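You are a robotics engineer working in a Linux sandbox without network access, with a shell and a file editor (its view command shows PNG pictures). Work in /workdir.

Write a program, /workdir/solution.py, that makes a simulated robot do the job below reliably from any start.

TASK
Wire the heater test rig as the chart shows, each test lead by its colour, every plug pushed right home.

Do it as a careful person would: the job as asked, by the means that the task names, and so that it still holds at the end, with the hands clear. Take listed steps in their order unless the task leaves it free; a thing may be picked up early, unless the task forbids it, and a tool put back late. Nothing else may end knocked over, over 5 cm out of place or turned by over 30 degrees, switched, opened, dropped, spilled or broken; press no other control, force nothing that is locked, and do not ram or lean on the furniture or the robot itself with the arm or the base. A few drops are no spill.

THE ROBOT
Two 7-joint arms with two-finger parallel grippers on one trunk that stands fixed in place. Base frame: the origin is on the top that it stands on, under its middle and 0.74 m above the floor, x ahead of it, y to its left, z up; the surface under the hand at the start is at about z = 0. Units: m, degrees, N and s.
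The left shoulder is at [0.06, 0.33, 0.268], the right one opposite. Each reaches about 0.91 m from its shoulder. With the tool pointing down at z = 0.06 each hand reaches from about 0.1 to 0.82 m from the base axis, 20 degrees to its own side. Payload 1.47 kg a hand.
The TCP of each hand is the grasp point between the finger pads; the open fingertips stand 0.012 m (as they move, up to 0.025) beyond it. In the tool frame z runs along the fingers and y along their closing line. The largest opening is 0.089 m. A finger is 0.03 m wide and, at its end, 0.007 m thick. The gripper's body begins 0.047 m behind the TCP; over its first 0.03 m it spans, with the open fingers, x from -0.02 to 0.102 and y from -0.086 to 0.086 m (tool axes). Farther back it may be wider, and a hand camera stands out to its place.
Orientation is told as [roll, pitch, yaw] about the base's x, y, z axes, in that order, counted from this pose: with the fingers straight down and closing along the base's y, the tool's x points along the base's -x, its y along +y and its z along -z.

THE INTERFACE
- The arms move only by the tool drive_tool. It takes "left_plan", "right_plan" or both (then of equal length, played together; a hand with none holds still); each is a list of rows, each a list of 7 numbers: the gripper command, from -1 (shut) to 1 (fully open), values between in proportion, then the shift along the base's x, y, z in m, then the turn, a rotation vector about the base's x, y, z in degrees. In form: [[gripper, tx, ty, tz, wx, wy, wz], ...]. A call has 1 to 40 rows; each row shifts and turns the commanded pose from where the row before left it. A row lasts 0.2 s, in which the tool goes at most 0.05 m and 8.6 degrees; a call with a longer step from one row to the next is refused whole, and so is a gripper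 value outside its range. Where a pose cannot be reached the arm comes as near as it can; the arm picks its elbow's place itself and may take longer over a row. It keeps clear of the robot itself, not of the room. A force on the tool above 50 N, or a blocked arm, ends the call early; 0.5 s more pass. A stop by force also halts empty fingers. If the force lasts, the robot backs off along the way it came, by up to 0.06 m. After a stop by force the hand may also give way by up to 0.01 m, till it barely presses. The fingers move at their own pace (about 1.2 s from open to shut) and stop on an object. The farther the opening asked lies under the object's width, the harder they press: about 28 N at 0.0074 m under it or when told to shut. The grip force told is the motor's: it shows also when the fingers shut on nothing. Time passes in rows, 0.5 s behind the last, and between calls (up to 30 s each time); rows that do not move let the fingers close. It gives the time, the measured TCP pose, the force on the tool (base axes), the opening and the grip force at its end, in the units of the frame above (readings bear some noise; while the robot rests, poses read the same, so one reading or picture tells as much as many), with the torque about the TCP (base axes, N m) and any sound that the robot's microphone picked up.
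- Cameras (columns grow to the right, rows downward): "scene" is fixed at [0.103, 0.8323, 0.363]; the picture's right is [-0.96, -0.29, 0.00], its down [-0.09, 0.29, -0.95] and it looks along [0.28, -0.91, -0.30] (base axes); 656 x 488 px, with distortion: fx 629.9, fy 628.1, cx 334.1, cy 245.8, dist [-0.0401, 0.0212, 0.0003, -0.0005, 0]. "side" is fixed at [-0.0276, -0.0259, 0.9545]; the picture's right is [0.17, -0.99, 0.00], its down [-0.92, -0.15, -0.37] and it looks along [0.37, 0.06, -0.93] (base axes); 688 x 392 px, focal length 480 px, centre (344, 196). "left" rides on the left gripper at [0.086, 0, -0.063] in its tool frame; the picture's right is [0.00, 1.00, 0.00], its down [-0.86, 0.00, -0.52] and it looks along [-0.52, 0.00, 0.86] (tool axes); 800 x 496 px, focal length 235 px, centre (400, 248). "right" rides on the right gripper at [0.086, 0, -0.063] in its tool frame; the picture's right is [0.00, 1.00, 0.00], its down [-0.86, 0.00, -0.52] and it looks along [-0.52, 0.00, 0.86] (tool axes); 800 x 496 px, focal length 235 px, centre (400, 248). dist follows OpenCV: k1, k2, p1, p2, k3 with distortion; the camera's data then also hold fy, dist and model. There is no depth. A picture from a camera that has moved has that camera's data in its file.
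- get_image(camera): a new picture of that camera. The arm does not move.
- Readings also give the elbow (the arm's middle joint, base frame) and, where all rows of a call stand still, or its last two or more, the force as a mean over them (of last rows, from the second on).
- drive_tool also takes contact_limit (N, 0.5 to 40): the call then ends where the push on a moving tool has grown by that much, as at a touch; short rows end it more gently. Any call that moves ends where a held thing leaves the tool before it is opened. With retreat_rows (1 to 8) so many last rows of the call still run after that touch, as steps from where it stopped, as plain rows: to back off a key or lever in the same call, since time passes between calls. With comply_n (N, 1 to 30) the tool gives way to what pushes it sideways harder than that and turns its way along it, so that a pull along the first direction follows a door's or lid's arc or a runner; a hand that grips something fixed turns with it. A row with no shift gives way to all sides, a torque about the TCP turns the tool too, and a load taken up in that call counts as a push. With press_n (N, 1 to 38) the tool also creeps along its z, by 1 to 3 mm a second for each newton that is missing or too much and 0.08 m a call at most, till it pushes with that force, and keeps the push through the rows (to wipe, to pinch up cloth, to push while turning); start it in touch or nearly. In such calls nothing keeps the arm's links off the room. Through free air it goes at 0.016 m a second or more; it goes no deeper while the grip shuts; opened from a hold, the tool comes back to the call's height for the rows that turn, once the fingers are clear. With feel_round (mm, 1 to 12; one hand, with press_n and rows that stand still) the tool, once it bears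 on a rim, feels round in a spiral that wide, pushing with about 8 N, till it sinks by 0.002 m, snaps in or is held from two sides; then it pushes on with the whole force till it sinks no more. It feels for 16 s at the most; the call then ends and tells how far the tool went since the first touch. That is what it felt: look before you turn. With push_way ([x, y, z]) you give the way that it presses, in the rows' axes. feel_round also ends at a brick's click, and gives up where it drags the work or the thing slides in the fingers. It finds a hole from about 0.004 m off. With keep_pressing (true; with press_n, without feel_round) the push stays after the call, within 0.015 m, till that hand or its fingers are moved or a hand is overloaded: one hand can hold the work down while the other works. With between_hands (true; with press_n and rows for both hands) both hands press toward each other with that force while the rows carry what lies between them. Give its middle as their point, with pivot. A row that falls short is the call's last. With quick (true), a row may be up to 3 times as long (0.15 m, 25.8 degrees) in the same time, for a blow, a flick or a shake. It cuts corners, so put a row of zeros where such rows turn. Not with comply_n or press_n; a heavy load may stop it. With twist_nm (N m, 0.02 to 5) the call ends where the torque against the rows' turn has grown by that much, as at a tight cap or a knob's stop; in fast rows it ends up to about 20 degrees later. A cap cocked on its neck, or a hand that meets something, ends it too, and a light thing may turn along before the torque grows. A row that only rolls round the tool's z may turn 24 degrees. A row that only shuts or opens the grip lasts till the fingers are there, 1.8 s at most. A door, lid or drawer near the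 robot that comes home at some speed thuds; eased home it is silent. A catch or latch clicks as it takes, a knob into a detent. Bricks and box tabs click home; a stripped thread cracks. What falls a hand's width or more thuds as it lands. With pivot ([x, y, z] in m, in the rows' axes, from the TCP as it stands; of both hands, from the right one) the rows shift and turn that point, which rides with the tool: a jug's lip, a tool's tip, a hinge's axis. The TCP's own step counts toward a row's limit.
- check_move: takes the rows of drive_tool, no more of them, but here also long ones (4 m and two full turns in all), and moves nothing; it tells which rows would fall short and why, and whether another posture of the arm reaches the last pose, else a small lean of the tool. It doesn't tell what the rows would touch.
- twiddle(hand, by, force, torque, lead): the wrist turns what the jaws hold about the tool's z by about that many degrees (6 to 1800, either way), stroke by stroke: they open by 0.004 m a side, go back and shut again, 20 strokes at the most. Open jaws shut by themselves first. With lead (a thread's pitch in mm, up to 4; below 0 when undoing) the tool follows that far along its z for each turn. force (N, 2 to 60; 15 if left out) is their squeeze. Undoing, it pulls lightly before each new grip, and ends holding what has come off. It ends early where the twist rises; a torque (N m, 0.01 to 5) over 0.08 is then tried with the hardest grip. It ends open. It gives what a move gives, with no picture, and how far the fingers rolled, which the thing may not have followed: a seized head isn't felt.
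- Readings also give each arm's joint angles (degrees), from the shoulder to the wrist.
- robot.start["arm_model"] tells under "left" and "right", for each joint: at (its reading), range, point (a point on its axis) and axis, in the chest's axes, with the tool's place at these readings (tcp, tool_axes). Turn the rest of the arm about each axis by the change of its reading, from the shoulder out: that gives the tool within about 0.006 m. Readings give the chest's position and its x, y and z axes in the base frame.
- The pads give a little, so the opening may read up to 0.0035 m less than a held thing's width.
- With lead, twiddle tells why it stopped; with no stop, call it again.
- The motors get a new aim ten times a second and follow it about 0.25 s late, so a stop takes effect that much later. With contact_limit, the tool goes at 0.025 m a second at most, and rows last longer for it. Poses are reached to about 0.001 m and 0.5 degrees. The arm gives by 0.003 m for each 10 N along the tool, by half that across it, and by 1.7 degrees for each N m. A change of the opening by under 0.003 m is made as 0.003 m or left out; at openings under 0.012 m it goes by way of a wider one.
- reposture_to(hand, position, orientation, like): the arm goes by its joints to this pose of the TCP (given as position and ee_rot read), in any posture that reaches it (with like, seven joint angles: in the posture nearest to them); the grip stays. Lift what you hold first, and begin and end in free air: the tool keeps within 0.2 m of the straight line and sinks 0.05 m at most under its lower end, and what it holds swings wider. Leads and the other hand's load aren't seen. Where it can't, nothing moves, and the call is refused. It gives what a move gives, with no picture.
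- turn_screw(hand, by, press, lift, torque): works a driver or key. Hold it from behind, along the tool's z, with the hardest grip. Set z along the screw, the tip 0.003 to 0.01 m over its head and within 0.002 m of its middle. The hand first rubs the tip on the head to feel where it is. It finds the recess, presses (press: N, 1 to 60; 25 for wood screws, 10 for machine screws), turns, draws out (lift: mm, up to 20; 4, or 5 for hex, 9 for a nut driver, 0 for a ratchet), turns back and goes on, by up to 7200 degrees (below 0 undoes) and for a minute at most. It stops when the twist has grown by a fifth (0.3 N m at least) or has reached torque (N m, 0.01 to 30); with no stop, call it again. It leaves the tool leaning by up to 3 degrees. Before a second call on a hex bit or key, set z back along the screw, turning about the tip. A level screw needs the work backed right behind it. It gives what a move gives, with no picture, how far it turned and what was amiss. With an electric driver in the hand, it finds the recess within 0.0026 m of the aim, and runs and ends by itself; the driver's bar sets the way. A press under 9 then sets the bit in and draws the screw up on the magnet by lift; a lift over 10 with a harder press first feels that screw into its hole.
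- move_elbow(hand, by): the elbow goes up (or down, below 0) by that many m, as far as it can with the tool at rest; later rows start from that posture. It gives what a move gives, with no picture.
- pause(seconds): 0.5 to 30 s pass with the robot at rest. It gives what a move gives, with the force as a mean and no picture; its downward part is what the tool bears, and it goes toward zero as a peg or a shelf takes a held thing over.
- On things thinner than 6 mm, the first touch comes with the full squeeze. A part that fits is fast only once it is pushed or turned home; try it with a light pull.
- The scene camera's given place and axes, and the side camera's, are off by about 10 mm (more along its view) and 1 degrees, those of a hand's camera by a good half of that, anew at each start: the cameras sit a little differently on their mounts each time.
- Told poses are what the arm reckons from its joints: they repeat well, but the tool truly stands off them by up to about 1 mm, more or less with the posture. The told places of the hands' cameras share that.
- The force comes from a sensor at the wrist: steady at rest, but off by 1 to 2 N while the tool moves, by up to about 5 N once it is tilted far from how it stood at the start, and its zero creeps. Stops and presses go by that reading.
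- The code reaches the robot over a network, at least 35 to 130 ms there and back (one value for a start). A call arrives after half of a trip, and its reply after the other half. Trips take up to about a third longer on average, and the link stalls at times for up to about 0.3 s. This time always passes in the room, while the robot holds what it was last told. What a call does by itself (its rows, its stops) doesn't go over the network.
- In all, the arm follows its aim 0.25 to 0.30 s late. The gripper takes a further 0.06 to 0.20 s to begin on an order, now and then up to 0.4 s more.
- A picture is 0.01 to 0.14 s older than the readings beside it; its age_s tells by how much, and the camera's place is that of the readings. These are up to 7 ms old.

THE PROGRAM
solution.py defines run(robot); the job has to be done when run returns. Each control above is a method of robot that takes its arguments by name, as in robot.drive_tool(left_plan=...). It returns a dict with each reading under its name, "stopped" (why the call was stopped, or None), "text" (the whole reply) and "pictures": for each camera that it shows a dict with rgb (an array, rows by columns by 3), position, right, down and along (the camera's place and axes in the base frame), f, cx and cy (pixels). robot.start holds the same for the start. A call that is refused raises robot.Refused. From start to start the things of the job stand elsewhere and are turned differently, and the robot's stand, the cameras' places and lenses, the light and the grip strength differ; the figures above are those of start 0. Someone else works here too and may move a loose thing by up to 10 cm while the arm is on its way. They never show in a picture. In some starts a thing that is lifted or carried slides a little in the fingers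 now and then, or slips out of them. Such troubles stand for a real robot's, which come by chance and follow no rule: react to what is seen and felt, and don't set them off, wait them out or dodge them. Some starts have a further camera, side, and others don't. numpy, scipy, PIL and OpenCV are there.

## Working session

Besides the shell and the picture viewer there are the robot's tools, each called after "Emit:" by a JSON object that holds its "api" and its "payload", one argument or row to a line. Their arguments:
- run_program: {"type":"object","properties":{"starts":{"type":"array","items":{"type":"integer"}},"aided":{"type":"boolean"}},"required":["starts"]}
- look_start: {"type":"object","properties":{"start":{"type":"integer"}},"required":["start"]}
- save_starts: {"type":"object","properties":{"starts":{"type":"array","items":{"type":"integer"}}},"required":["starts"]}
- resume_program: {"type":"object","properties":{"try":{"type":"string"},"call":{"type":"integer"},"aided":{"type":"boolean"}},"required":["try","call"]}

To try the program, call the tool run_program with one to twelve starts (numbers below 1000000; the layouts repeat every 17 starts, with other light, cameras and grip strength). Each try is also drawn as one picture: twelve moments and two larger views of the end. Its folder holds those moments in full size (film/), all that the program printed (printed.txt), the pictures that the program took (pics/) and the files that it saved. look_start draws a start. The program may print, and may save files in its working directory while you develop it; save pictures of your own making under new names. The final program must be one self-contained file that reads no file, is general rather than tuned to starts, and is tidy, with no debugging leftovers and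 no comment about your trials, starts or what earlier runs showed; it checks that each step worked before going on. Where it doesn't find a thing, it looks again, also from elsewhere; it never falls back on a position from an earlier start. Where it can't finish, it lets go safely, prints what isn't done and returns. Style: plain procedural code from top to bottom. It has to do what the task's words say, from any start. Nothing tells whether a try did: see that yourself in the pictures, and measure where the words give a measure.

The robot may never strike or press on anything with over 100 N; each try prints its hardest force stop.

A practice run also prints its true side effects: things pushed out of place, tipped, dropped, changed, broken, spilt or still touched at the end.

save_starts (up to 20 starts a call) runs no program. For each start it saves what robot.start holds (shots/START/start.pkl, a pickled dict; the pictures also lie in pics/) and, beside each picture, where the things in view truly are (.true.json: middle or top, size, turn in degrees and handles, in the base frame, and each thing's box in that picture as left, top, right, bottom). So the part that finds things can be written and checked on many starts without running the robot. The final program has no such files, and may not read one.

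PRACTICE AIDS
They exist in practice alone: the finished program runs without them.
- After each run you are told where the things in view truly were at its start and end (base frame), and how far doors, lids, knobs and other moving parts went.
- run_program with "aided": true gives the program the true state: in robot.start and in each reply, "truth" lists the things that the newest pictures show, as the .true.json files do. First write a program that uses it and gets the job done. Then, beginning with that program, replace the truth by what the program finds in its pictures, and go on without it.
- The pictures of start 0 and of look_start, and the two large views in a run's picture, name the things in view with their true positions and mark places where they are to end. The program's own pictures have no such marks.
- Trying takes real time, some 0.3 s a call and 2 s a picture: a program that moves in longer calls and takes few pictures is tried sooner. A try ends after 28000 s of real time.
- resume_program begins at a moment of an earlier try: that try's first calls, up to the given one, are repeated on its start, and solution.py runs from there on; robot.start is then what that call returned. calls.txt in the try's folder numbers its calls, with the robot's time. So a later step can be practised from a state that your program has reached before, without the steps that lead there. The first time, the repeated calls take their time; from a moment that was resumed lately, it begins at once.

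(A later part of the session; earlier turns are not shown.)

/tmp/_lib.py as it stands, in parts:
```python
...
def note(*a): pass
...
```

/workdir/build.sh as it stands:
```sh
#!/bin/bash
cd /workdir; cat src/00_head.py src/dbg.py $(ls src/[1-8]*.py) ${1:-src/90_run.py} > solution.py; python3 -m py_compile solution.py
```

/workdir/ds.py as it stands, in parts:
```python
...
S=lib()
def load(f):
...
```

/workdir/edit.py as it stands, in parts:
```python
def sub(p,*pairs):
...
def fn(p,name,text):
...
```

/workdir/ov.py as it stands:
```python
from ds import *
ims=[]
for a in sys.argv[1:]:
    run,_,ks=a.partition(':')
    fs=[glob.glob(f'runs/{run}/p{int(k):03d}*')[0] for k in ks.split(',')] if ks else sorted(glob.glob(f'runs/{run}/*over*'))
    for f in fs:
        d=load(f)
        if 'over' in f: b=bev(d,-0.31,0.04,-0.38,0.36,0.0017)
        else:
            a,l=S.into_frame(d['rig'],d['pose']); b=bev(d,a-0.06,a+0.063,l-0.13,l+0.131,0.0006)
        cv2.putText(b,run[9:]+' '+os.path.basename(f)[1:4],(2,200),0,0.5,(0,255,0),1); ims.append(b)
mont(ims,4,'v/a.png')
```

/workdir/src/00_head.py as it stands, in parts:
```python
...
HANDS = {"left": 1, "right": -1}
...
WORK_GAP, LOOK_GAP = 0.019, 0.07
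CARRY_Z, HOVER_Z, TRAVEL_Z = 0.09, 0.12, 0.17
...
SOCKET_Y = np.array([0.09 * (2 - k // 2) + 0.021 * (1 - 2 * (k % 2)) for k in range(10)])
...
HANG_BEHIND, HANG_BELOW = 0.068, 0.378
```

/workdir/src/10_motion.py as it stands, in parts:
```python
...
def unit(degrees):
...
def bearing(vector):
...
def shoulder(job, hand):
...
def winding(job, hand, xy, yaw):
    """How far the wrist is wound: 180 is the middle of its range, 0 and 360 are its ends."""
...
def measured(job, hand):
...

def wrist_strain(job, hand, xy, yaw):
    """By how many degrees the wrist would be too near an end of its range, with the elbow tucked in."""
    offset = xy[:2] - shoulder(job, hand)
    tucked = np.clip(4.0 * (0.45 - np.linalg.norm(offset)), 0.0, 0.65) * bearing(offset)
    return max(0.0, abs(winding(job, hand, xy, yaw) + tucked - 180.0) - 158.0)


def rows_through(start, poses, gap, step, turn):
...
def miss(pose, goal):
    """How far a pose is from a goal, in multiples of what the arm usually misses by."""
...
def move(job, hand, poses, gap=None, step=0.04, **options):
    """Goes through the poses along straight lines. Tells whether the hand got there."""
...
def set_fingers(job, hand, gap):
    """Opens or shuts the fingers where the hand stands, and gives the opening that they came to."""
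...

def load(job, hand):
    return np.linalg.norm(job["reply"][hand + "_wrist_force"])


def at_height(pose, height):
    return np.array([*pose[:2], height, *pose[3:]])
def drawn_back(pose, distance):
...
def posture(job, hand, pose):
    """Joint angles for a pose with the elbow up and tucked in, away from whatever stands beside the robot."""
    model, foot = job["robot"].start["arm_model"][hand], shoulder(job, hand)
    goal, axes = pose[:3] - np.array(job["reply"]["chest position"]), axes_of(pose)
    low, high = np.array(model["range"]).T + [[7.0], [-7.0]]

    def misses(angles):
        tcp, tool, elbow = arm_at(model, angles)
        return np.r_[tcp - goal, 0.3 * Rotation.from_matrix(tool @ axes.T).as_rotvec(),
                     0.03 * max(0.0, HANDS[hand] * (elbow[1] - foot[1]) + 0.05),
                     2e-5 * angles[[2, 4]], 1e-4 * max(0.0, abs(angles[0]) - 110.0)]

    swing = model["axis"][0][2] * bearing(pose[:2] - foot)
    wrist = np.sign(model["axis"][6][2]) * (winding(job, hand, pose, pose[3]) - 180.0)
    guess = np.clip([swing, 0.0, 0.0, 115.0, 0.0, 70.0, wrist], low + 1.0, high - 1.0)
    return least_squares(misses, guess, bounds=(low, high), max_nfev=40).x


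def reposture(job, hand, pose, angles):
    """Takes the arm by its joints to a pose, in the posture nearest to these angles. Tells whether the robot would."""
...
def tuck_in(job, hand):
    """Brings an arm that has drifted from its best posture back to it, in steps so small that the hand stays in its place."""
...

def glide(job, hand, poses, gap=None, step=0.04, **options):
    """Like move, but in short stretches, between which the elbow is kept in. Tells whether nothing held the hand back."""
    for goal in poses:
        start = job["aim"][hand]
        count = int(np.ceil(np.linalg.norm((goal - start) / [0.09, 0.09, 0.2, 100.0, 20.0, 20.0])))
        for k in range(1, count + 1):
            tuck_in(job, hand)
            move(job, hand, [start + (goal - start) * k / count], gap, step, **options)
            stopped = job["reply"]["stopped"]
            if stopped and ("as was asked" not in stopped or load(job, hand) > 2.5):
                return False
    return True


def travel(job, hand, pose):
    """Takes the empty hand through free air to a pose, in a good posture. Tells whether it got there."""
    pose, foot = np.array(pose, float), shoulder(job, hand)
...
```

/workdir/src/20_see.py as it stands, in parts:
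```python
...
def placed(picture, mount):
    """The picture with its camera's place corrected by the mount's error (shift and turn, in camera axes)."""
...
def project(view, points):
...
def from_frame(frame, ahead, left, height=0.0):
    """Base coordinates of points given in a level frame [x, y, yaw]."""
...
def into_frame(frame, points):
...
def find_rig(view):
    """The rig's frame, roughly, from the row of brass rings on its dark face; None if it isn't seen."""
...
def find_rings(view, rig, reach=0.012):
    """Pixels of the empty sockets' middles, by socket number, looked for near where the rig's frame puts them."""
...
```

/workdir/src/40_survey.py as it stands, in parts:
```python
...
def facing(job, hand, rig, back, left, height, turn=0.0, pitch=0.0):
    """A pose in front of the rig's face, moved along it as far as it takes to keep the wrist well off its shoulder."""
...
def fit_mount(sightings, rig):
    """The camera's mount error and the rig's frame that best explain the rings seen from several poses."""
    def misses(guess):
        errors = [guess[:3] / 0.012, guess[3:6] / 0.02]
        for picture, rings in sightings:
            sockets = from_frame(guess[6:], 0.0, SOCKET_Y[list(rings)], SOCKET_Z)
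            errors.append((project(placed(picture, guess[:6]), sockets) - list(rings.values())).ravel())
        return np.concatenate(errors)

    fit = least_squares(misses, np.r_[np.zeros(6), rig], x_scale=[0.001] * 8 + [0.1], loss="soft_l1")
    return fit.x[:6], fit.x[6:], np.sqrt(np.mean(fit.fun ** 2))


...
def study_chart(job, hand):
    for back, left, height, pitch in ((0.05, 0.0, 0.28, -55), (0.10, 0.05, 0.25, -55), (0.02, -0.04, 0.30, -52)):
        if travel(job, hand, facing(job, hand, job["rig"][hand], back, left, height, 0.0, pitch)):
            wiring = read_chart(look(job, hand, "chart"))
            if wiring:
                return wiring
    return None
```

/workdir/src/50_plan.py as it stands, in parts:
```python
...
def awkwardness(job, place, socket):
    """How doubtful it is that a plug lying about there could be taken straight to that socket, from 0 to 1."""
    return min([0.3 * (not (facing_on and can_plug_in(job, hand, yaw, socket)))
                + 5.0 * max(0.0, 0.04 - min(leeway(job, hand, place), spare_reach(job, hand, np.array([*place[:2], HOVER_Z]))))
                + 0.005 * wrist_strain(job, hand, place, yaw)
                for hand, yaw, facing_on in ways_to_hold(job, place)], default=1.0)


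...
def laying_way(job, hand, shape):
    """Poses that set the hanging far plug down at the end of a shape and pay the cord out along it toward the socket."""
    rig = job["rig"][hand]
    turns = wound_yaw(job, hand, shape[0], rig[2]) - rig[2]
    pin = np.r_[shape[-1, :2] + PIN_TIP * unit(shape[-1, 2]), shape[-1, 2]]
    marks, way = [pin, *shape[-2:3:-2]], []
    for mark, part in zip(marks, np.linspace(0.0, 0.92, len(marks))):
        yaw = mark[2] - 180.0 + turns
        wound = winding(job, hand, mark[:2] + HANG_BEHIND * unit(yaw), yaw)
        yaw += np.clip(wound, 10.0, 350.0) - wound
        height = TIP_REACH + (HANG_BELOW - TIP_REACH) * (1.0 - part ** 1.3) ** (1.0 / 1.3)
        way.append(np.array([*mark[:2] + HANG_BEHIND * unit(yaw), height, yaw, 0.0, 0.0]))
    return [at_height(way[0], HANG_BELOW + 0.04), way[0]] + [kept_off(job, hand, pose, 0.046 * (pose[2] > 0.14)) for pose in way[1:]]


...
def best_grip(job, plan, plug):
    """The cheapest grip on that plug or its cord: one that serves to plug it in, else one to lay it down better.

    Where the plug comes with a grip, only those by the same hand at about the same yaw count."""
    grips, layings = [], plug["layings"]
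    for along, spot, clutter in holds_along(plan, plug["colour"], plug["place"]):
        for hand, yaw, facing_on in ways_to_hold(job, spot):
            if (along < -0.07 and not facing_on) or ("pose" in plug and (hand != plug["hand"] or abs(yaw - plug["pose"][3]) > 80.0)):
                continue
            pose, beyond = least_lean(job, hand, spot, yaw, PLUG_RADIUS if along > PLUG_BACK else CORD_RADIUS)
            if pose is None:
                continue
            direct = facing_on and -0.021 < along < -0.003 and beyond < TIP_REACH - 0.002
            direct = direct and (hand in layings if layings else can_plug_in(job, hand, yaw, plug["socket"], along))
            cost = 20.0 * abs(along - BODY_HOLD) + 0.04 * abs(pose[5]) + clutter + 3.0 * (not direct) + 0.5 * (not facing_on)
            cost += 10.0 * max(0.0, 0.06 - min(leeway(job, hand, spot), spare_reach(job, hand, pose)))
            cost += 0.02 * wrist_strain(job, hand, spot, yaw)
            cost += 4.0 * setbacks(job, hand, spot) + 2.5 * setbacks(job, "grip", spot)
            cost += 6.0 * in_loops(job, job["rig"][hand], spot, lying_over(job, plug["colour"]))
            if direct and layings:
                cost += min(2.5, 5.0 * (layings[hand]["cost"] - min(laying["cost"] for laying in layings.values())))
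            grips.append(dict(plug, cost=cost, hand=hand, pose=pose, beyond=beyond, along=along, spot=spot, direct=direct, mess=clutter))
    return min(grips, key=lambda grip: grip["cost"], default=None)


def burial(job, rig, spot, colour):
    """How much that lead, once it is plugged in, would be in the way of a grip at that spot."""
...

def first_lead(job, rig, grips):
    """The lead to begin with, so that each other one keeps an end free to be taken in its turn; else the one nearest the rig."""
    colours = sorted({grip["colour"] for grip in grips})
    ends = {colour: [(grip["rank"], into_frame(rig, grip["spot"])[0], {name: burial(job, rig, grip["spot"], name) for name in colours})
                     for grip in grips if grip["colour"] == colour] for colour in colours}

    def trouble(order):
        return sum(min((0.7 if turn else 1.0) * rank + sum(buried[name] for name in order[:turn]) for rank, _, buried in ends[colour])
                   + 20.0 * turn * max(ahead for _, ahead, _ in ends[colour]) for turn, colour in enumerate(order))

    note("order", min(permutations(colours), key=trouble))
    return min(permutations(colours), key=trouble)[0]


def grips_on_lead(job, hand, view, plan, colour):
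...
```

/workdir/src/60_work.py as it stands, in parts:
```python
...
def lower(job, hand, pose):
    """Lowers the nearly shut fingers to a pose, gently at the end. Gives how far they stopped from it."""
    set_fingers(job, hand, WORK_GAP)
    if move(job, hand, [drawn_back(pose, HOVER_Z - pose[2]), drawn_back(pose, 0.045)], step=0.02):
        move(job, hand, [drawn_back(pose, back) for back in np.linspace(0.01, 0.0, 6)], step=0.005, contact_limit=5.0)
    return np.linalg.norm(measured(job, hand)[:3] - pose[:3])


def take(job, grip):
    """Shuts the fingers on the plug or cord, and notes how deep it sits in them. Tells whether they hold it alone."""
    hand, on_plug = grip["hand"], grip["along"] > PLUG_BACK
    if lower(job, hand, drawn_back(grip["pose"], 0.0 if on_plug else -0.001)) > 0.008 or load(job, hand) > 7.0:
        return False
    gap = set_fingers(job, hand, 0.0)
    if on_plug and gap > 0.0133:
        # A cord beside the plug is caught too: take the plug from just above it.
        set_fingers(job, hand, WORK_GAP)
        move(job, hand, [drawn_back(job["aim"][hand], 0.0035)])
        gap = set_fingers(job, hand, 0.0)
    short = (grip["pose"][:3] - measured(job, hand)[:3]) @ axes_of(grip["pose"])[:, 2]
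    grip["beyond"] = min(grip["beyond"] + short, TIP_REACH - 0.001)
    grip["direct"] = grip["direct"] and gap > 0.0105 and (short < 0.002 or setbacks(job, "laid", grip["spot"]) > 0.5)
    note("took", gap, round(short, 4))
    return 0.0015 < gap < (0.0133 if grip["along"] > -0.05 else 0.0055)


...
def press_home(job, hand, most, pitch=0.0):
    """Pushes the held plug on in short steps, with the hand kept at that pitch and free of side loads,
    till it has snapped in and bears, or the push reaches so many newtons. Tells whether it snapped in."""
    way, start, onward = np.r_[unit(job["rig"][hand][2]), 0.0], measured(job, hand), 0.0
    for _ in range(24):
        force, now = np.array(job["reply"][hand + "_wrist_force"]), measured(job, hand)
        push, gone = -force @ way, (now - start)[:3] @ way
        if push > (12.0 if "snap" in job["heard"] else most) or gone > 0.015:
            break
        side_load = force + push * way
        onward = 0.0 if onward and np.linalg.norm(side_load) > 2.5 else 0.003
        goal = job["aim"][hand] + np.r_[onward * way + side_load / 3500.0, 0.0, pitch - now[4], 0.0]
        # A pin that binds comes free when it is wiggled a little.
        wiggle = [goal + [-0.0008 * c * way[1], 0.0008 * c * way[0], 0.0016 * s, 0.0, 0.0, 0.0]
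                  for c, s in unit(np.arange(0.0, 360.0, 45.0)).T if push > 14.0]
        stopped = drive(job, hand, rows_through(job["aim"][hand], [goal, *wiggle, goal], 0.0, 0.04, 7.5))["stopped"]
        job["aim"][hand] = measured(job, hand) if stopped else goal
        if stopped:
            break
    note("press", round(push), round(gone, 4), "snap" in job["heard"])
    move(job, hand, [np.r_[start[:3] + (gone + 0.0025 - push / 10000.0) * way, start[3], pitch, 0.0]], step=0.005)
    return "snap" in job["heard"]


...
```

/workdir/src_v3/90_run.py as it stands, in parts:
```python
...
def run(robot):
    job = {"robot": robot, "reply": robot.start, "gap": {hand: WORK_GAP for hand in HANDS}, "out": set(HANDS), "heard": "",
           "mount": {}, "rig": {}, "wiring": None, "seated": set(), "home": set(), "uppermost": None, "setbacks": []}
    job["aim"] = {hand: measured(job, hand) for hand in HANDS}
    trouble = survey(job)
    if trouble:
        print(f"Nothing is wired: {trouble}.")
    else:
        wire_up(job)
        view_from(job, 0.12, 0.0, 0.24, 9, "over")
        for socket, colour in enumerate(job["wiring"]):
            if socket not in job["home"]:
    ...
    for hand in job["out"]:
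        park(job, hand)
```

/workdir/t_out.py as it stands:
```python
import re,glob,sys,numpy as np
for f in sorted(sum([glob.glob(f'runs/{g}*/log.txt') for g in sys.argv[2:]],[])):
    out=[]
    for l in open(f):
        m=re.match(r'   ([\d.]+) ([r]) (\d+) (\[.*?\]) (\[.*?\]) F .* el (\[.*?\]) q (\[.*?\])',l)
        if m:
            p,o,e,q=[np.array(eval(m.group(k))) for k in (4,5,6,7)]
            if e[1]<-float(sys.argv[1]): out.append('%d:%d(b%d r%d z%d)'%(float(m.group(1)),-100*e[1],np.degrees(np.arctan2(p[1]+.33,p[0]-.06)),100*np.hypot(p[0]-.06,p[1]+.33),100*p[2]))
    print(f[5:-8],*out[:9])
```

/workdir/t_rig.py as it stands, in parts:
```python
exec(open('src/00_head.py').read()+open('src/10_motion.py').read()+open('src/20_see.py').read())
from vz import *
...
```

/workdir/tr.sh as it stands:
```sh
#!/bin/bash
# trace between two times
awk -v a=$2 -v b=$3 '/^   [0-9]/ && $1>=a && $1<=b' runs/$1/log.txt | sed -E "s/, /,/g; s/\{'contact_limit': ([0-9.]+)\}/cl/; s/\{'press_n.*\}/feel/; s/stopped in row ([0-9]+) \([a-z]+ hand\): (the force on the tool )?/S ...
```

```bash
cd /workdir; cat > bad.sh <<'EOF'
#!/bin/bash
for d in runs/$1*; do r=$(basename $d); echo "== $r"; ./lg.sh $r | sed -E "s/ order \([^)]*\)//" | grep -v -E "^... .{15,52} [fp][0-9]+ OK$" | grep -v "^$"; done
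EOF
chmod +x bad.sh; ./bad.sh 016; python3 t_out.py 0.40 016; ls runs/016_start66; grep -v "^shot" runs/016_start66/log.txt | sed -E 's/ F \[[^]]*\] gap [0-9.]+//; s/, /,/g' | cut -c1-130 | tail -42
```

```text
== 016_start50
012 blu3 Rr c3.5 >r-8 t 11.5 0.1 lay [-72 -300 96.8]
032 red5 Ld c0.4 t 11.5 0.3 f14 OK 92/-0.7 95/-1.3 97/-0.6 91/-0.0 93/-3.6 94/-1.3 97/-1.5 96/-1.4 93/-3.6 96/-0.7
037
== 016_start54
028 yel6 Rr c4.3 >r-47 t 3.2 0.3 lay [-132 240 62.9]
032 yel6 Ld c0.0 t 11.5 0.2 f14 OK 93/0.0 96/-1.1 96/1.6 91/-0.5 95/-1.2 96/-1.0 93/-2.0 92/-0.2 95/-1.0 96/-1.5
037
== 016_start57
018 bro4 Lr c4.4 >r-77 t 2.8 0.1 lay [ -228 40 -66.5]
022 blu3 Lr c6.0 >r-127 t 3.6 -0.3 lay [ -240 80 -73]
024 blu3 Ld c0.7 >d-20 t 11.6 0.1 fly 0 160 feel 5.5 off [ 12 -0.2 -0.8] P 25 1.4 F p18 OK
034 red5 Ld c0.2 t 11.6 0.1 f14 OK 93/-0.6 97/-0.7 95/0.7 92/-0.6 94/-1.7 96/-1.0 93/-3.1 96/-1.7 94/-0.8 96/-2.9
039
== 016_start58
012 whi7 Rd c0.4 r8 t 11.9 -0.2 fly 7 30 !!96.4: the held thing left the to lay None
020 whi7 Rd c0.8 >d-20 m0.7 t 11.6 3.8 lay [ -72 -140 -90.7 ]
022 whi7 Rd c0.0 t 11.6 0.4 feel 1.6 off [5.4 0.3 1.8] tipped -3 8.4 p18 OK
032 red5 Rd c0.5 t 11.6 0.1 fly 8 10 feel 0.9 off [ 9.2 -0.5 -1.3] P 23 1.7 F p17 OK
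034 red5 Ld c0.2 t 11.6 0.4 f15 OK 93/0.1 96/-0.0 96/1.0 91/-0.1 94/0.1 95/0.3 92/-2.7 95/-1.5 94/-0.5 96/-3.7
039
== 016_start59
016 whi2 Rd c0.5 r-12 t 12.4 -0.1 fly 7 50 lay [-72 240 92.5]
024 whi2 Lr c3.8 >r0 t 11.5 0.1 lay [-192 120 84.9]
032 yel9 Lr c4.3 >r-67 t 3.6 0 lay [ -204 20 -77.3]
034 yel9 Ld c0.7 t 11.5 0.4 fly 9 200 lay [ -168 0 -18]
038 yel9 Ld c2.8 >d-4 m1.1 t 11.5 3.7 lay [-168 40 77.5]
040 yel9 Ld c0.2 m0.1 t 12.4 0.4 feel 2.4 off [ 7.6 0.4 -7.7] tipped 7 12.1 P 25 1.9 F p15 OK 93/-0.6 96/-1.1 97/0.3 91/-0.6 95/-1.2 96/-0.6 92/-1.5 93/-2.1 93/-0.7 95/-1.2
045
== 016_start66
 REF REF REF REF
016_start50
016_start54 72:41(b42 r33 z16)
016_start57
016_start58
016_start59 49:41(b61 r29 z16) 50:41(b61 r29 z16)
016_start66 77:46(b-7 r32 z20) 78:46(b-7 r32 z19)
calls.txt
film
film.png
log.txt
p000_search.pkl
p001_search.pkl
p002_calib.pkl
p003_calib.pkl
p004_calib.pkl
p005_calib.pkl
p006_calib.pkl
p007_calib.pkl
p008_calib.pkl
p009_calib.pkl
p010_calib.pkl
p011_calib.pkl
p012_calib.pkl
pics
printed.txt
solution.py
   21.2 l 3 [0.381,-0.2582,0.1249] [-0.1,-17.6,30.6] el [0.14,0.09,0.42] q [74,49,-13,64,-8,70,-80]   
   22.6 l 3 [0.3923,-0.2596,0.1198] [0.0,-35.3,30.6] el [0.12,0.06,0.38] q [81,57,-19,56,-19,76,-74]   
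calib left 10 [-0.0006 -0.0016 -0.0094 -0.0149  0.0007 -0.0057] [ 0.4777 -0.2543 31.1312] 0.2
   24.9 l 3 [0.3614,-0.2417,0.1292] [0.0,-25.4,16.1] el [0.11,0.11,0.46] q [80,39,-14,82,-20,59,-84]   
   26.1 l 3 [0.3326,-0.2258,0.1403] [0.0,-14.7,0.7] el [0.12,0.15,0.5] q [73,30,-6,94,-14,52,-104]   
calib left 6 [-0.0032  0.     -0.0108 -0.0035  0.0008 -0.0061] [ 0.4777 -0.2574 31.177 ] 0.24
   29.0 l 6 [0.3306,-0.2069,0.1505] [0.0,-25.0,41.2] el [0.1,0.11,0.47] q [83,38,-16,79,-14,74,-64]   
calib left 10 [-0.0033 -0.0004 -0.0106 -0.006   0.0016 -0.0058] [ 0.4779 -0.2573 31.1818] 0.23
   31.5 l 3 [0.3311,-0.2069,0.1699] [0.1,-25.0,41.0] el [0.1,0.12,0.47] q [83,37,-16,77,-14,76,-65]   
refused it found no way there; nothing moved
refused it found no way there; nothing moved
refused it found no way there; nothing moved
   34.2 l 0 [0.2314,-0.0094,0.3501] [-0.1,0.1,-18.3] el [-0.06,0.29,0.54] q [0,-32,47,115,23,88,-157] reposture  
   36.3 l 0 [0.3549,0.3313,0.6102] [0.0,-0.2,45.0] el [0.09,0.3,0.56] q [-61,-9,46,52,9,134,-144] reposture  
   37.1 l 1 [0.3198,0.3293,0.6101] [-0.4,-0.1,44.9] el [0.06,0.27,0.56] q [-60,-18,34,59,15,135,-152]   
   42.7 r 0 [0.4112,-0.3794,0.1704] [0.1,-29.9,31.2] el [-0.03,-0.29,0.55] q [-22,-30,6,162,45,36,98] reposture  
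   43.5 r 1 [0.4112,-0.3794,0.1703] [0.1,-29.9,31.2] el [-0.03,-0.29,0.55] q [-22,-30,6,162,45,36,98]   
calib right 10 [-0.     -0.001   0.0005  0.0007 -0.0009 -0.0015] [ 0.482  -0.2525 31.5622] 0.06
   45.9 r 3 [0.4218,-0.3609,0.1498] [-0.2,-15.3,31.3] el [0.01,-0.28,0.56] q [-28,-23,20,155,29,38,118]   
   47.1 r 3 [0.4315,-0.342,0.1294] [-0.2,0.1,31.4] el [0.06,-0.3,0.56] q [-34,-12,33,145,9,45,140]   
calib right 9 [-0.     -0.0041 -0.0043 -0.0014 -0.0072  0.0011] [ 0.4788 -0.2565 31.1928] 0.12
   49.4 r 3 [0.4313,-0.3422,0.1693] [-0.3,0.0,31.4] el [0.04,-0.28,0.56] q [-34,-17,31,142,11,53,138]   
   56.1 r 0 [0.3934,-0.3082,0.1698] [0.1,-14.9,-13.8] el [-0.06,-0.29,0.54] q [-11,-35,18,162,9,38,-167] reposture  
   56.9 r 1 [0.3928,-0.3081,0.1297] [-0.1,-14.9,-13.8] el [-0.03,-0.3,0.55] q [-10,-28,18,165,6,28,-164]   
calib right 9 [ 0.004  -0.0051 -0.0041 -0.0062 -0.0095  0.0002] [ 0.4774 -0.2536 31.4158] 3.79
   59.2 r 3 [0.3928,-0.3083,0.1699] [-0.1,-15.0,-13.8] el [-0.06,-0.3,0.54] q [-8,-34,15,162,6,38,-165]   
   64.9 r 0 [0.4508,-0.3633,0.17] [0.0,-35.0,31.6] el [0.0,-0.29,0.56] q [-26,-23,15,157,61,33,88] reposture  
   65.9 r 2 [0.4501,-0.364,0.1196] [-0.1,-35.1,31.2] el [0.05,-0.31,0.57] q [-23,-14,14,157,75,26,74]   
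calib right 10 [ 0.0031 -0.0037 -0.004  -0.0014 -0.0094  0.0019] [ 0.4778 -0.2543 31.2233] 3.51
   68.2 r 3 [0.4434,-0.3808,0.1303] [-0.1,-24.9,46.3] el [0.05,-0.31,0.56] q [-29,-13,14,152,44,37,84]   
   69.4 r 3 [0.4359,-0.3975,0.1404] [0.0,-14.9,61.1] el [0.06,-0.31,0.56] q [-32,-12,15,146,25,45,84]   
calib right 6 [ 0.0029 -0.0034 -0.0042  0.0004 -0.0102  0.0026] [ 0.4777 -0.2547 31.1088] 3.39
   71.7 r 3 [0.4352,-0.3968,0.17] [0.0,-14.9,61.0] el [0.04,-0.3,0.56] q [-32,-15,14,144,24,51,86]   
   77.5 r 0 [0.3834,-0.3698,0.2004] [0.0,-19.9,6.3] el [-0.11,-0.46,0.48] q [28,-52,-38,162,-37,48,-168] reposture  
   78.2 r 1 [0.3841,-0.3702,0.1999] [0.0,-19.9,6.2] el [-0.11,-0.46,0.48] q [29,-52,-39,162,-38,48,-167]   
calib right 9 [ 0.0023 -0.0027 -0.0042  0.0036 -0.009   0.0017] [ 0.4779 -0.255  31.1736] 3.24
   85.6 r 0 [0.4546,-0.4095,0.1698] [0.3,-25.0,21.2] el [0.02,-0.29,0.56] q [-31,-20,15,153,40,32,112] reposture  
   86.3 r 1 [0.454,-0.4093,0.1498] [-0.5,-24.9,21.1] el [0.03,-0.3,0.56] q [-30,-17,16,154,42,27,110]   
calib right 10 [ 0.0024 -0.0027 -0.0043  0.0033 -0.0093  0.0011] [ 0.4779 -0.2549 31.2043] 4.21
   88.7 r 3 [0.4542,-0.409,0.1703] [-0.6,-24.9,21.2] el [0.02,-0.29,0.56] q [-30,-20,16,153,39,31,113]   
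   94.5 r 0 [0.3549,-0.3301,0.6099] [-0.2,0.1,-45.1] el [0.09,-0.31,0.56] q [-55,-8,43,52,8,134,-142] reposture  
   95.2 r 1 [0.3199,-0.3301,0.6097] [0.5,0.1,-45.1] el [0.06,-0.27,0.56] q [-60,-18,34,59,15,135,-152]   
```

```bash
cd /workdir && cat ds.py; cat > /tmp/c.py <<'EOF'
import sys; sys.path.insert(0,'/workdir')
from ds import *
np.set_printoptions(suppress=True,linewidth=200)
sight=[];mount=np.zeros(6);rig=np.array([0.4779,-0.2573,31.18]);ims=[]
for k in range(6,13):
    d=load(glob.glob(f'runs/016_start66/p{k:03d}*')[0]); pic=d['pic']
    view=S.placed(pic,mount)
    if not sight: rig=S.find_rig(view)
    rings=S.find_rings(view,rig,0.018); sight.append((pic,rings)); mount,rig,e=S.fit_mount(sight,rig)
for pic,rings in sight:
    r=S.project(S.placed(pic,mount),S.from_frame(rig,0,S.SOCKET_Y[list(rings)],S.SOCKET_Z))-list(rings.values())
    print(list(rings),np.round(np.linalg.norm(r,axis=1),1))
EOF
python3 /tmp/c.py
```

```text
import pickle, glob, cv2, numpy as np, os, sys
from mont import mont
def lib():
    g={}
    src=open('/workdir/src/00_head.py').read()+"\ndef note(*a): pass\n"+"".join(open(f).read() for f in sorted(glob.glob('/workdir/src/[1-8]*.py')))
    open('/tmp/_lib.py','w').write(src)
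    sys.path.insert(0,'/tmp'); import _lib
    return _lib
S=lib()
def load(f):
    d=pickle.load(open(f,'rb')); p=d['pic']; p['rgb']=cv2.imdecode(p['rgb'],1)
    d['view']=S.placed(p,d['mount'] if d['mount'] is not None else np.zeros(6)); d['file']=f
    return d
def bev(d,a0=-0.36,a1=0.04,l0=-0.42,l1=0.42,res=0.001,z=0.004,frame=None):
    A,L=np.meshgrid(np.arange(a1,a0,-res),np.arange(l1,l0,-res),indexing='ij')
    return S.sample(d['view']['rgb'],S.project(d['view'],S.from_frame(d['rig'] if frame is None else frame,A,L,z)))[...,::-1].copy()
[0, 1, 2, 3, 4, 5, 6, 7, 8, 9] [0.3 0.3 0.  0.1 0.2 0.1 0.1 0.1 0.1 0.3]
[0, 1, 2, 3, 5, 6, 7, 8, 9] [0.8 0.6 0.4 0.3 0.1 0.2 0.2 0.3 0.2]
[0, 1, 2, 3, 4, 5, 6, 7, 8] [34.   1.5  0.6  0.3  0.2  0.1  0.2  0.3  0.2]
[0, 1, 2, 3, 4, 5, 6, 7, 8, 9] [0.6 0.4 0.4 0.4 0.4 0.3 0.1 0.1 0.3 0.7]
[4, 5, 6, 7, 8, 9] [0.4 0.3 0.4 0.3 0.3 0.4]
[0, 1, 2, 3, 4, 5, 6, 7, 8] [0.7 0.5 0.2 0.3 0.3 0.2 0.3 0.3 0.3]
[0, 1, 2, 3, 4, 5, 6, 7, 8, 9] [34.2  0.9  0.2  0.2  0.1  0.   0.   0.   0.1  0.2]
```

```bash
cd /workdir && grep -B4 "^lay down" runs/016_start59/log.txt | grep -B2 -A1 "changed by" | sed -E "s/, /,/g; s/\{'contact_limit': ([0-9.]+)\}/cl/; s/ el \[[^]]*\] q \[[^]]*\]//" | cut -c1-100; grep -E "^order" runs/016_start59/log.txt | head -3;  grep -E "^plugs" runs/016_start59/log.txt | head -5; python3 ov.py 016_start59
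```

```text
   263.4 r 0 [0.2793,0.0011,0.0886] [-12.1,0.0,82.3] F [-0.2,-0.1,-0.1] gap 0.0124 reposture  
   270.6 r 9 [0.2792,0.0016,0.2538] [-12.2,-0.1,82.3] F [0.0,-0.3,-0.3] gap 0.0121 cl  
   276.3 r 9 [0.2797,0.0016,0.3663] [-12.2,-0.2,82.3] F [-0.2,-1.4,-5.0] gap 0.0115 cl  stopped in r
lay down [-0.072  0.24  92.463]
--
   579.3 l 4 [0.1141,0.0424,0.0699] [-0.3,-0.3,94.9] F [0.8,-1.1,0.9] gap 0.0187   
   582.7 l 12 [0.1143,0.0421,0.0254] [-0.3,-0.2,94.9] F [0.7,-1.1,1.3] gap 0.0187 cl  stopped in row
   584.1 l 1 [0.1143,0.0421,0.0253] [-0.3,-0.2,94.9] F [0.6,-1.0,1.0] gap 0.0115   
--
--
   826.1 l 4 [0.1596,-0.0856,0.0688] [0.0,0.4,-87.3] F [1.7,-0.9,0.6] gap 0.0193   
   829.4 l 12 [0.1583,-0.0835,0.0253] [0.3,-0.1,-87.3] F [1.8,-0.9,1.1] gap 0.0193 cl  stopped in ro
   830.6 l 1 [0.1583,-0.0834,0.0252] [0.3,-0.1,-87.3] F [1.6,-1.0,0.7] gap 0.0036   
--
--
   1029.0 l 4 [0.1739,-0.0892,0.0704] [0.0,0.1,67.5] F [1.9,-0.9,1.3] gap 0.0193   
   1032.1 l 12 [0.1748,-0.0895,0.0287] [-0.1,0.2,67.5] F [1.3,-0.8,2.3] gap 0.0193 cl  stopped in ro
   1033.6 l 1 [0.1748,-0.0896,0.0289] [-0.2,0.2,67.5] F [3.2,-1.3,3.5] gap 0.0115   
order ('red', 'white', 'blue', 'brown', 'yellow')
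order ('white', 'blue', 'brown', 'yellow')
order ('brown', 'white', 'blue', 'yellow')
plugs white [[-0.036, -0.282, -86.833, 0.966], [-0.037, 0.095, 92.581, 0.951]]
plugs brown [[-0.073, -0.247, -89.894, 0.967], [-0.078, 0.129, 85.531, 0.835]]
plugs red [[-0.089, 0.229, 97.581, 0.98], [-0.032, -0.142, -66.021, 0.965]]
plugs yellow [[-0.19, 0.293, 96.375, 0.975], [-0.15, -0.081, -84.667, 0.974]]
plugs blue [[-0.109, 0.104, 86.516, 0.979], [-0.121, -0.272, -90.634, 0.968]]
```

View /workdir/v/a.png

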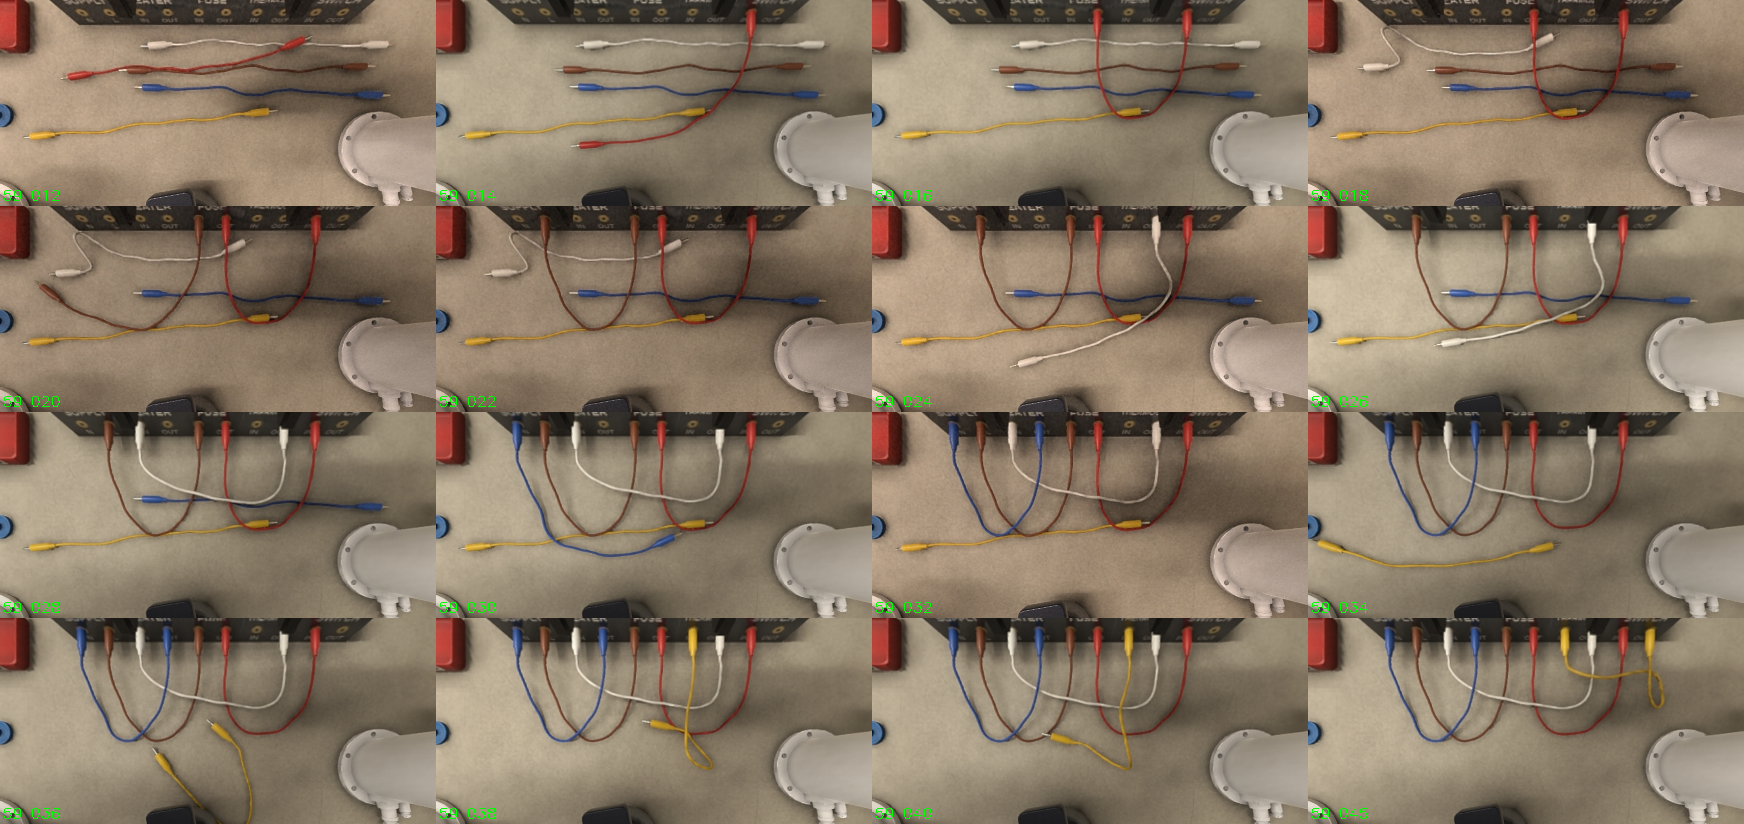

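```bash
cd /workdir; ./tr.sh 016_start59 868 925 1 190 | sed -E 's/ el \[[^]]*\]//' | cut -c1-150
```

```text
870.4 l 12 [0.1237,-0.0965,0.0255] [0.1,0.4,-87.8] F [1.6,-0.9,0.7] gap 0.0193 q [75,15,6,137,-4,29,176] cl  
871.8 l 1 [0.1237,-0.0966,0.0256] [0.1,0.3,-87.8] F [1.7,-0.9,0.8] gap 0.0115 q [75,15,6,137,-4,29,176]   
875.0 l 4 [0.1236,-0.097,0.0904] [0.1,0.3,-87.8] F [1.8,-0.6,0.4] gap 0.0115 q [78,6,4,135,-1,39,174] cl  
876.3 l 0 [0.1232,-0.0958,0.0893] [0.0,0.0,-87.8] F [2.1,-0.7,0.9] gap 0.0115 q [94,6,-13,136,2,39,172] reposture  
877.6 l 0 [0.1232,-0.0963,0.0897] [0.0,-0.1,-87.8] F [1.6,-1.0,0.8] gap 0.0115 q [114,6,-32,136,6,39,170] reposture  
884.9 l 9 [0.1269,-0.0979,0.2547] [0.1,0.2,-87.8] F [2.0,-0.7,0.3] gap 0.0115 q [101,-8,-19,121,-3,67,176] cl  
886.5 l 0 [0.1265,-0.0982,0.2533] [-0.1,-0.3,-87.8] F [1.9,-0.7,0.8] gap 0.0115 q [55,-9,24,122,4,66,170] reposture  
893.8 l 9 [0.1289,-0.0998,0.4181] [0.1,0.2,-87.8] F [2.2,-0.8,0.5] gap 0.0115 q [54,-6,25,92,2,94,171] cl  
895.0 l 0 [0.1291,-0.1007,0.418] [0.1,0.1,-87.8] F [1.3,-0.6,0.7] gap 0.0115 q [30,-8,46,92,6,94,168] reposture  
898.1 l 12 [0.1406,-0.0797,0.4175] [0.0,-0.2,-172.7] F [1.7,-0.6,0.6] gap 0.0115 q [37,-12,35,96,7,94,80] cl  
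901.1 l 12 [0.1489,-0.0592,0.4177] [0.0,-0.1,102.1] F [1.5,-1.0,0.1] gap 0.0115 q [46,-14,26,99,6,94,-7] cl  
902.9 l 0 [0.1497,-0.0592,0.4181] [-0.2,0.1,102.0] F [2.0,-0.7,0.6] gap 0.0115 q [3,-27,53,98,22,98,-21] reposture  
906.0 l 12 [0.1588,-0.0384,0.4181] [0.0,-0.2,16.9] F [2.0,-0.4,0.3] gap 0.0115 q [25,-22,38,102,13,96,-101] cl  
909.1 l 12 [0.1685,-0.0186,0.4178] [0.5,0.0,-67.9] F [1.8,-0.6,0.5] gap 0.0115 q [73,-19,0,105,0,94,-175] cl  
910.5 l 0 [0.1688,-0.0176,0.418] [0.1,0.2,-68.3] F [1.8,-0.8,0.7] gap 0.0115 q [97,-20,-19,105,-6,95,-169] reposture  
912.7 l 3 [0.169,-0.018,0.3778] [-0.2,-0.2,-67.8] F [2.0,-0.6,0.8] gap 0.0115 q [96,-23,-18,113,-7,88,-168] cl  
915.9 l 4 [0.1586,-0.0733,0.3476] [-0.1,-0.1,-70.2] F [1.9,-0.8,0.7] gap 0.0115 q [97,-13,-18,110,-4,82,-170] cl  
919.0 l 4 [0.1572,-0.1152,0.3014] [-0.2,-0.1,-71.7] F [2.3,-1.0,0.6] gap 0.0115 q [97,-5,-19,110,-2,74,-173] cl  
920.7 l 0 [0.1569,-0.1149,0.3015] [-0.2,-0.1,-71.7] F [1.9,-0.7,0.8] gap 0.0115 q [131,-8,-50,110,-6,75,-169] reposture  
924.0 l 4 [0.1834,-0.128,0.2431] [0.3,0.0,-71.6] F [2.4,-0.5,0.9] gap 0.0115 q [173,-3,-97,114,-4,66,-174] cl  
925.0 l 0 [0.1838,-0.1277,0.243] [0.2,-0.1,-71.6] F [2.1,-0.7,0.4] gap 0.0115 q [169,-7,-92,114,-8,66,-171] reposture  
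```

```bash
cd /workdir && ./tr.sh 016_start59 926 945 1 190 | sed -E 's/ el \[[^]]*\]//' | cut -c1-150; for d in runs/016*; do python3 - <<EOF
import re,numpy as np
R={'l':[],'r':[]}
for l in open('$d/log.txt'):
    m=re.match(r'   ([\d.]+) ([lr]) 0 .* F (\[.*?\]) gap',l)
    if m: R[m.group(2)].append(eval(m.group(3)))
print('$d',[np.round(np.median(v[-12:],0),1).tolist() for v in R.values()])
EOF
done
```

```text
927.4 l 5 [0.1926,-0.135,0.2309] [0.2,0.0,-71.1] F [2.1,-0.9,0.6] gap 0.0115 q [176,-26,-91,112,-28,70,-156] cl  
928.3 l 0 [0.1927,-0.1347,0.2307] [0.3,0.0,-71.2] F [2.0,-0.6,0.1] gap 0.0115 q [176,-24,-91,112,-27,69,-157] reposture  
929.1 l 5 [0.1938,-0.1349,0.2306] [0.0,-0.4,-71.1] F [1.9,-0.9,0.9] gap 0.0115 q [175,-23,-92,113,-25,68,-158] cl  
930.0 l 0 [0.1935,-0.135,0.2306] [-0.1,-0.4,-71.1] F [2.4,-1.0,0.6] gap 0.0115 q [175,-24,-91,113,-26,69,-158] reposture  
930.8 l 10 [0.1946,-0.1368,0.2293] [0.0,-0.4,-71.1] F [2.0,-0.7,0.5] gap 0.0115 q [176,-24,-92,112,-26,68,-157] cl  
931.7 l 0 [0.1956,-0.1369,0.2305] [0.0,-0.4,-71.1] F [1.9,-1.0,0.7] gap 0.0115 q [176,-24,-92,112,-25,68,-158] reposture  
932.5 l 4 [0.1955,-0.1366,0.2288] [-0.3,-0.8,-70.6] F [1.9,-1.0,0.8] gap 0.0115 q [175,-24,-92,113,-26,68,-157] cl  
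933.4 l 0 [0.1956,-0.1366,0.2289] [-0.3,-0.9,-70.6] F [2.3,-0.5,0.4] gap 0.0115 q [175,-26,-91,113,-28,68,-156] reposture  
934.3 l 4 [0.1964,-0.1381,0.2283] [-0.3,-0.9,-70.1] F [1.6,-1.0,0.7] gap 0.0115 q [175,-28,-91,112,-30,69,-154] cl  
935.1 l 0 [0.1964,-0.1381,0.2281] [-0.3,-0.9,-70.1] F [1.9,-0.9,0.8] gap 0.0115 q [175,-27,-91,112,-30,69,-154] reposture  
936.0 l 7 [0.1972,-0.1392,0.2282] [-0.3,-1.0,-69.6] F [1.8,-0.5,0.9] gap 0.0115 q [176,-29,-90,112,-31,70,-153] cl  
936.8 l 0 [0.1977,-0.1392,0.228] [-0.3,-0.9,-69.6] F [1.7,-0.8,0.7] gap 0.0115 q [176,-29,-91,112,-31,70,-153] reposture  
937.6 l 6 [0.1984,-0.1394,0.2279] [-0.6,-1.3,-69.1] F [1.9,-0.6,0.7] gap 0.0115 q [175,-29,-90,112,-31,69,-153] cl  
938.5 l 0 [0.1986,-0.1394,0.228] [-0.6,-1.3,-69.1] F [1.9,-0.5,0.7] gap 0.0115 q [175,-29,-90,112,-31,69,-153] reposture  
939.4 l 11 [0.1983,-0.1401,0.2269] [-0.6,-1.3,-69.0] F [2.0,-0.6,0.6] gap 0.0115 q [176,-28,-91,112,-30,68,-154] cl  
940.2 l 40 [0.199,-0.1402,0.227] [-0.6,-1.4,-68.6] F [1.8,-0.9,0.5] gap 0.0115 q [176,-29,-90,112,-32,69,-152] cl  
941.2 l 8 [0.2004,-0.1418,0.2268] [-0.8,-1.7,-68.0] F [2.1,-0.3,0.8] gap 0.0115 q [175,-29,-90,112,-32,69,-152] cl  
942.3 l 0 [0.2006,-0.1414,0.2263] [-0.9,-1.7,-68.0] F [2.0,-0.5,0.4] gap 0.0115 q [175,-28,-91,113,-30,68,-153] reposture  
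runs/016_start50 [[2.0, -0.2, 0.9], [-0.3, 0.1, 0.0]]
runs/016_start54 [[0.9, 0.6, -0.5], [0.4, -0.0, -0.6]]
runs/016_start57 [[-0.5, 0.1, -0.7], [-0.4, -0.2, -0.1]]
runs/016_start58 [[-0.1, -0.1, -0.6], [0.4, -0.5, -0.7]]
runs/016_start59 [[1.8, -1.1, 0.8], [-0.3, 0.2, 0.4]]
runs/016_start66 [[-0.2, 0.0, -0.1], [0.3, 0.1, -0.3]]
```

```bash
cd /workdir && python3 -c "
import pickle;print(pickle.load(open('shots/0/start.pkl','rb'))['arm_model']['left']['range'])"; cat > /tmp/e3.py <<'EOF'
import sys; sys.path.insert(0,'/workdir')
from edit import *
fn('10_motion.py','load','''
def load(job, hand):
    """The force on the hand, less what its sensor last read in free air."""
    return np.array(job["reply"][hand + "_wrist_force"]) - job["tare"][hand]
''')
fn('10_motion.py','glide','''
def glide(job, hand, poses, gap=None, step=0.04, **options):
    """Like move, but in short stretches, between which the elbow is kept in. Tells whether nothing held the hand back."""
    for goal in poses:
        start = job["aim"][hand]
        count = int(np.ceil(np.linalg.norm((goal - start) / [0.09, 0.09, 0.2, 100.0, 20.0, 20.0])))
        for pose in np.linspace(start, goal, count + 1)[1:]:
            tuck_in(job, hand)
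            move(job, hand, [pose], gap, step, **options)
            stopped = job["reply"]["stopped"]
            if stopped and ("as was asked" not in stopped or np.linalg.norm(load(job, hand)) > 2.5):
                return False
            if not stopped and miss(job["aim"][hand], pose) > 15.0 and min(pose[2], job["aim"][hand][2]) > 0.16:
                reposture(job, hand, pose, posture(job, hand, pose))
    return True
''')
fn('10_motion.py','wrist_strain','''
def wrist_strain(job, hand, xy, yaw):
    """By how many degrees the yaw would have to be less to keep the wrist off the ends of its range, with the elbow tucked in."""
    offset = xy[:2] - shoulder(job, hand)
    wound = winding(job, hand, xy, yaw) + np.clip(4.0 * (0.45 - np.linalg.norm(offset)), 0.0, 0.65) * bearing(offset)
    return wound - np.clip(wound, 20.0, 340.0)
''')
sub('10_motion.py',('''    low, high = np.array(model["range"]).T + [[7.0], [-7.0]]
''','''    low, high = np.array(model["range"]).T + np.outer([1.0, -1.0], [45.0, 7.0, 7.0, 7.0, 7.0, 7.0, 5.0])
'''))
sub('50_plan.py',('0.005 * wrist_strain(job, hand, place, yaw)','0.005 * abs(wrist_strain(job, hand, place, yaw))'),
('0.02 * wrist_strain(job, hand, spot, yaw)','0.02 * abs(wrist_strain(job, hand, spot, yaw))'),
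('''        wound = winding(job, hand, mark[:2] + HANG_BEHIND * unit(yaw), yaw)
        yaw += np.clip(wound, 10.0, 350.0) - wound
''','''        for _ in range(2):
            yaw -= wrist_strain(job, hand, mark[:2] + HANG_BEHIND * unit(yaw), yaw)
'''))
fn('50_plan.py','first_lead','''
def first_lead(job, rig, grips):
    """The lead to begin with, so that each other one keeps an end free to be taken in its turn; else the one nearest the rig."""
    lanes = {grip["colour"]: into_frame(rig, (grip["place"][:2] + grip["far_end"]) / 2.0)[0] for grip in grips}
    ends = [(grip["colour"], grip["rank"], {name: burial(job, rig, grip["spot"], name) for name in lanes}) for grip in grips]

    def trouble(order):
        return sum(20.0 * turn * lanes[colour] + min((0.7 if turn else 1.0) * rank + sum(buried[name] for name in order[:turn])
                                                     for owner, rank, buried in ends if owner == colour)
                   for turn, colour in enumerate(order))

    note("order", min(permutations(lanes), key=trouble))
    return min(permutations(lanes), key=trouble)[0]
''')
sub('60_work.py',('''    set_fingers(job, hand, WORK_GAP)
    if move(job, hand, [drawn_back(pose, HOVER_Z''','''    set_fingers(job, hand, WORK_GAP)
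    job["tare"][hand] = np.array(job["reply"][hand + "_wrist_force"])
    if move(job, hand, [drawn_back(pose, HOVER_Z'''),
('''    if lower(job, hand, drawn_back(grip["pose"], 0.0 if on_plug else -0.001)) > 0.008 or load(job, hand) > 7.0:
''','''    if lower(job, hand, drawn_back(grip["pose"], 0.0 if on_plug else -0.001)) > 0.008 or np.linalg.norm(load(job, hand)) > 7.0:
'''),
('force, now = np.array(job["reply"][hand + "_wrist_force"]), measured(job, hand)','force, now = load(job, hand), measured(job, hand)'))
sub('40_survey.py',('''    fit = least_squares(misses, np.r_[np.zeros(6), rig], x_scale=[0.001] * 8 + [0.1], loss="soft_l1")
    return fit.x[:6], fit.x[6:], np.sqrt(np.mean(fit.fun ** 2))''','''    guess = np.r_[np.zeros(6), rig]
    for loss in ("soft_l1", "cauchy"):
        guess = least_squares(misses, guess, x_scale=[0.001] * 8 + [0.1], loss=loss).x
    return guess[:6], guess[6:], np.percentile(np.abs(misses(guess)), 80)'''),
('that best explain the rings seen from several poses."""','that best explain the rings seen from several poses,\n    and by how many pixels most of them still miss."""'),
('''    for back, left, height, pitch in ((0.05, 0.0, 0.28, -55), (0.10, 0.05, 0.25, -55), (0.02, -0.04, 0.30, -52)):
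        if travel(job, hand, facing(job, hand, job["rig"][hand], back, left, height, 0.0, pitch)):''',
'''    """Reads the chart behind the rig, from as many places as it takes."""
    for back, left, height, pitch in ((0.05, 0.0, 0.28, -55), (0.10, 0.05, 0.25, -55), (0.02, -0.04, 0.30, -52),
                                      (0.05, 0.16, 0.26, -55), (0.02, 0.26, 0.24, -50)):
        if travel(job, hand, facing(job, hand, job["rig"][hand], back, HANDS[hand] * left, height, 0.0, pitch)):'''))
sub('90_run.py',('"out": set(HANDS), "heard": "",','"tare": dict.fromkeys(HANDS, 0.0), "out": set(HANDS), "heard": "",'))
EOF
python3 /tmp/e3.py && ./build.sh && python3 /tmp/c.py | head -3; python3 t_lay.py 016_start59:34:01234578 016_start59:12: 016_start57:12:; python3 t_ord.py | sed "s/[(),']//g" | grep -v order | cut -c1-40 | paste - - -
```

```text
[[-175.0, 175.0], [-116.0, 118.0], [-175.0, 175.0], [-3.0, 181.0], [-175.0, 175.0], [-95.0, 178.0], [-175.0, 175.0]]
[0, 1, 2, 3, 4, 5, 6, 7, 8, 9] [0.1 0.2 0.1 0.  0.2 0.1 0.  0.  0.  0.3]
[0, 1, 2, 3, 5, 6, 7, 8, 9] [0.7 0.7 0.5 0.4 0.2 0.1 0.2 0.3 0.2]
[0, 1, 2, 3, 4, 5, 6, 7, 8] [27.5  0.5  0.2  0.   0.1  0.1  0.1  0.1  0.2]
016_start59:34:01234578 0.6s yellow 9 left direct cost 0.42 along -0.008 roll 0 mess 0.00 272
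016_start59:12: 3.2s white 2 right direct cost 0.48 along -0.008 roll -12 mess 0.00 82
016_start57:12: 3.2s white 2 right direct cost 0.38 along -0.008 roll -8 mess 0.00 72
0 3.6s blue 0 left direct cost 0.00 alon	1 3.1s blue 0 right direct cost 0.00 alo	2 2.9s white 2 left direct cost 0.13 alo
3 2.8s white 7 right direct cost 0.40 al	4 2.7s white 2 right direct cost 0.32 al	6 2.7s white 2 right direct cost 0.38 al
7 2.8s white 7 right direct cost 0.38 al	8 2.8s white 2 right direct cost 0.48 al	10 2.4s white 2 right direct cost 0.41 a
11 2.8s white 2 left direct cost 0.40 al	12 2.9s white 7 left direct cost 0.60 al	13 2.9s white 2 right direct cost 0.00 a
15 3.1s white 7 right direct cost 0.32 a	16 2.8s white 7 left direct cost 0.32 al	
```

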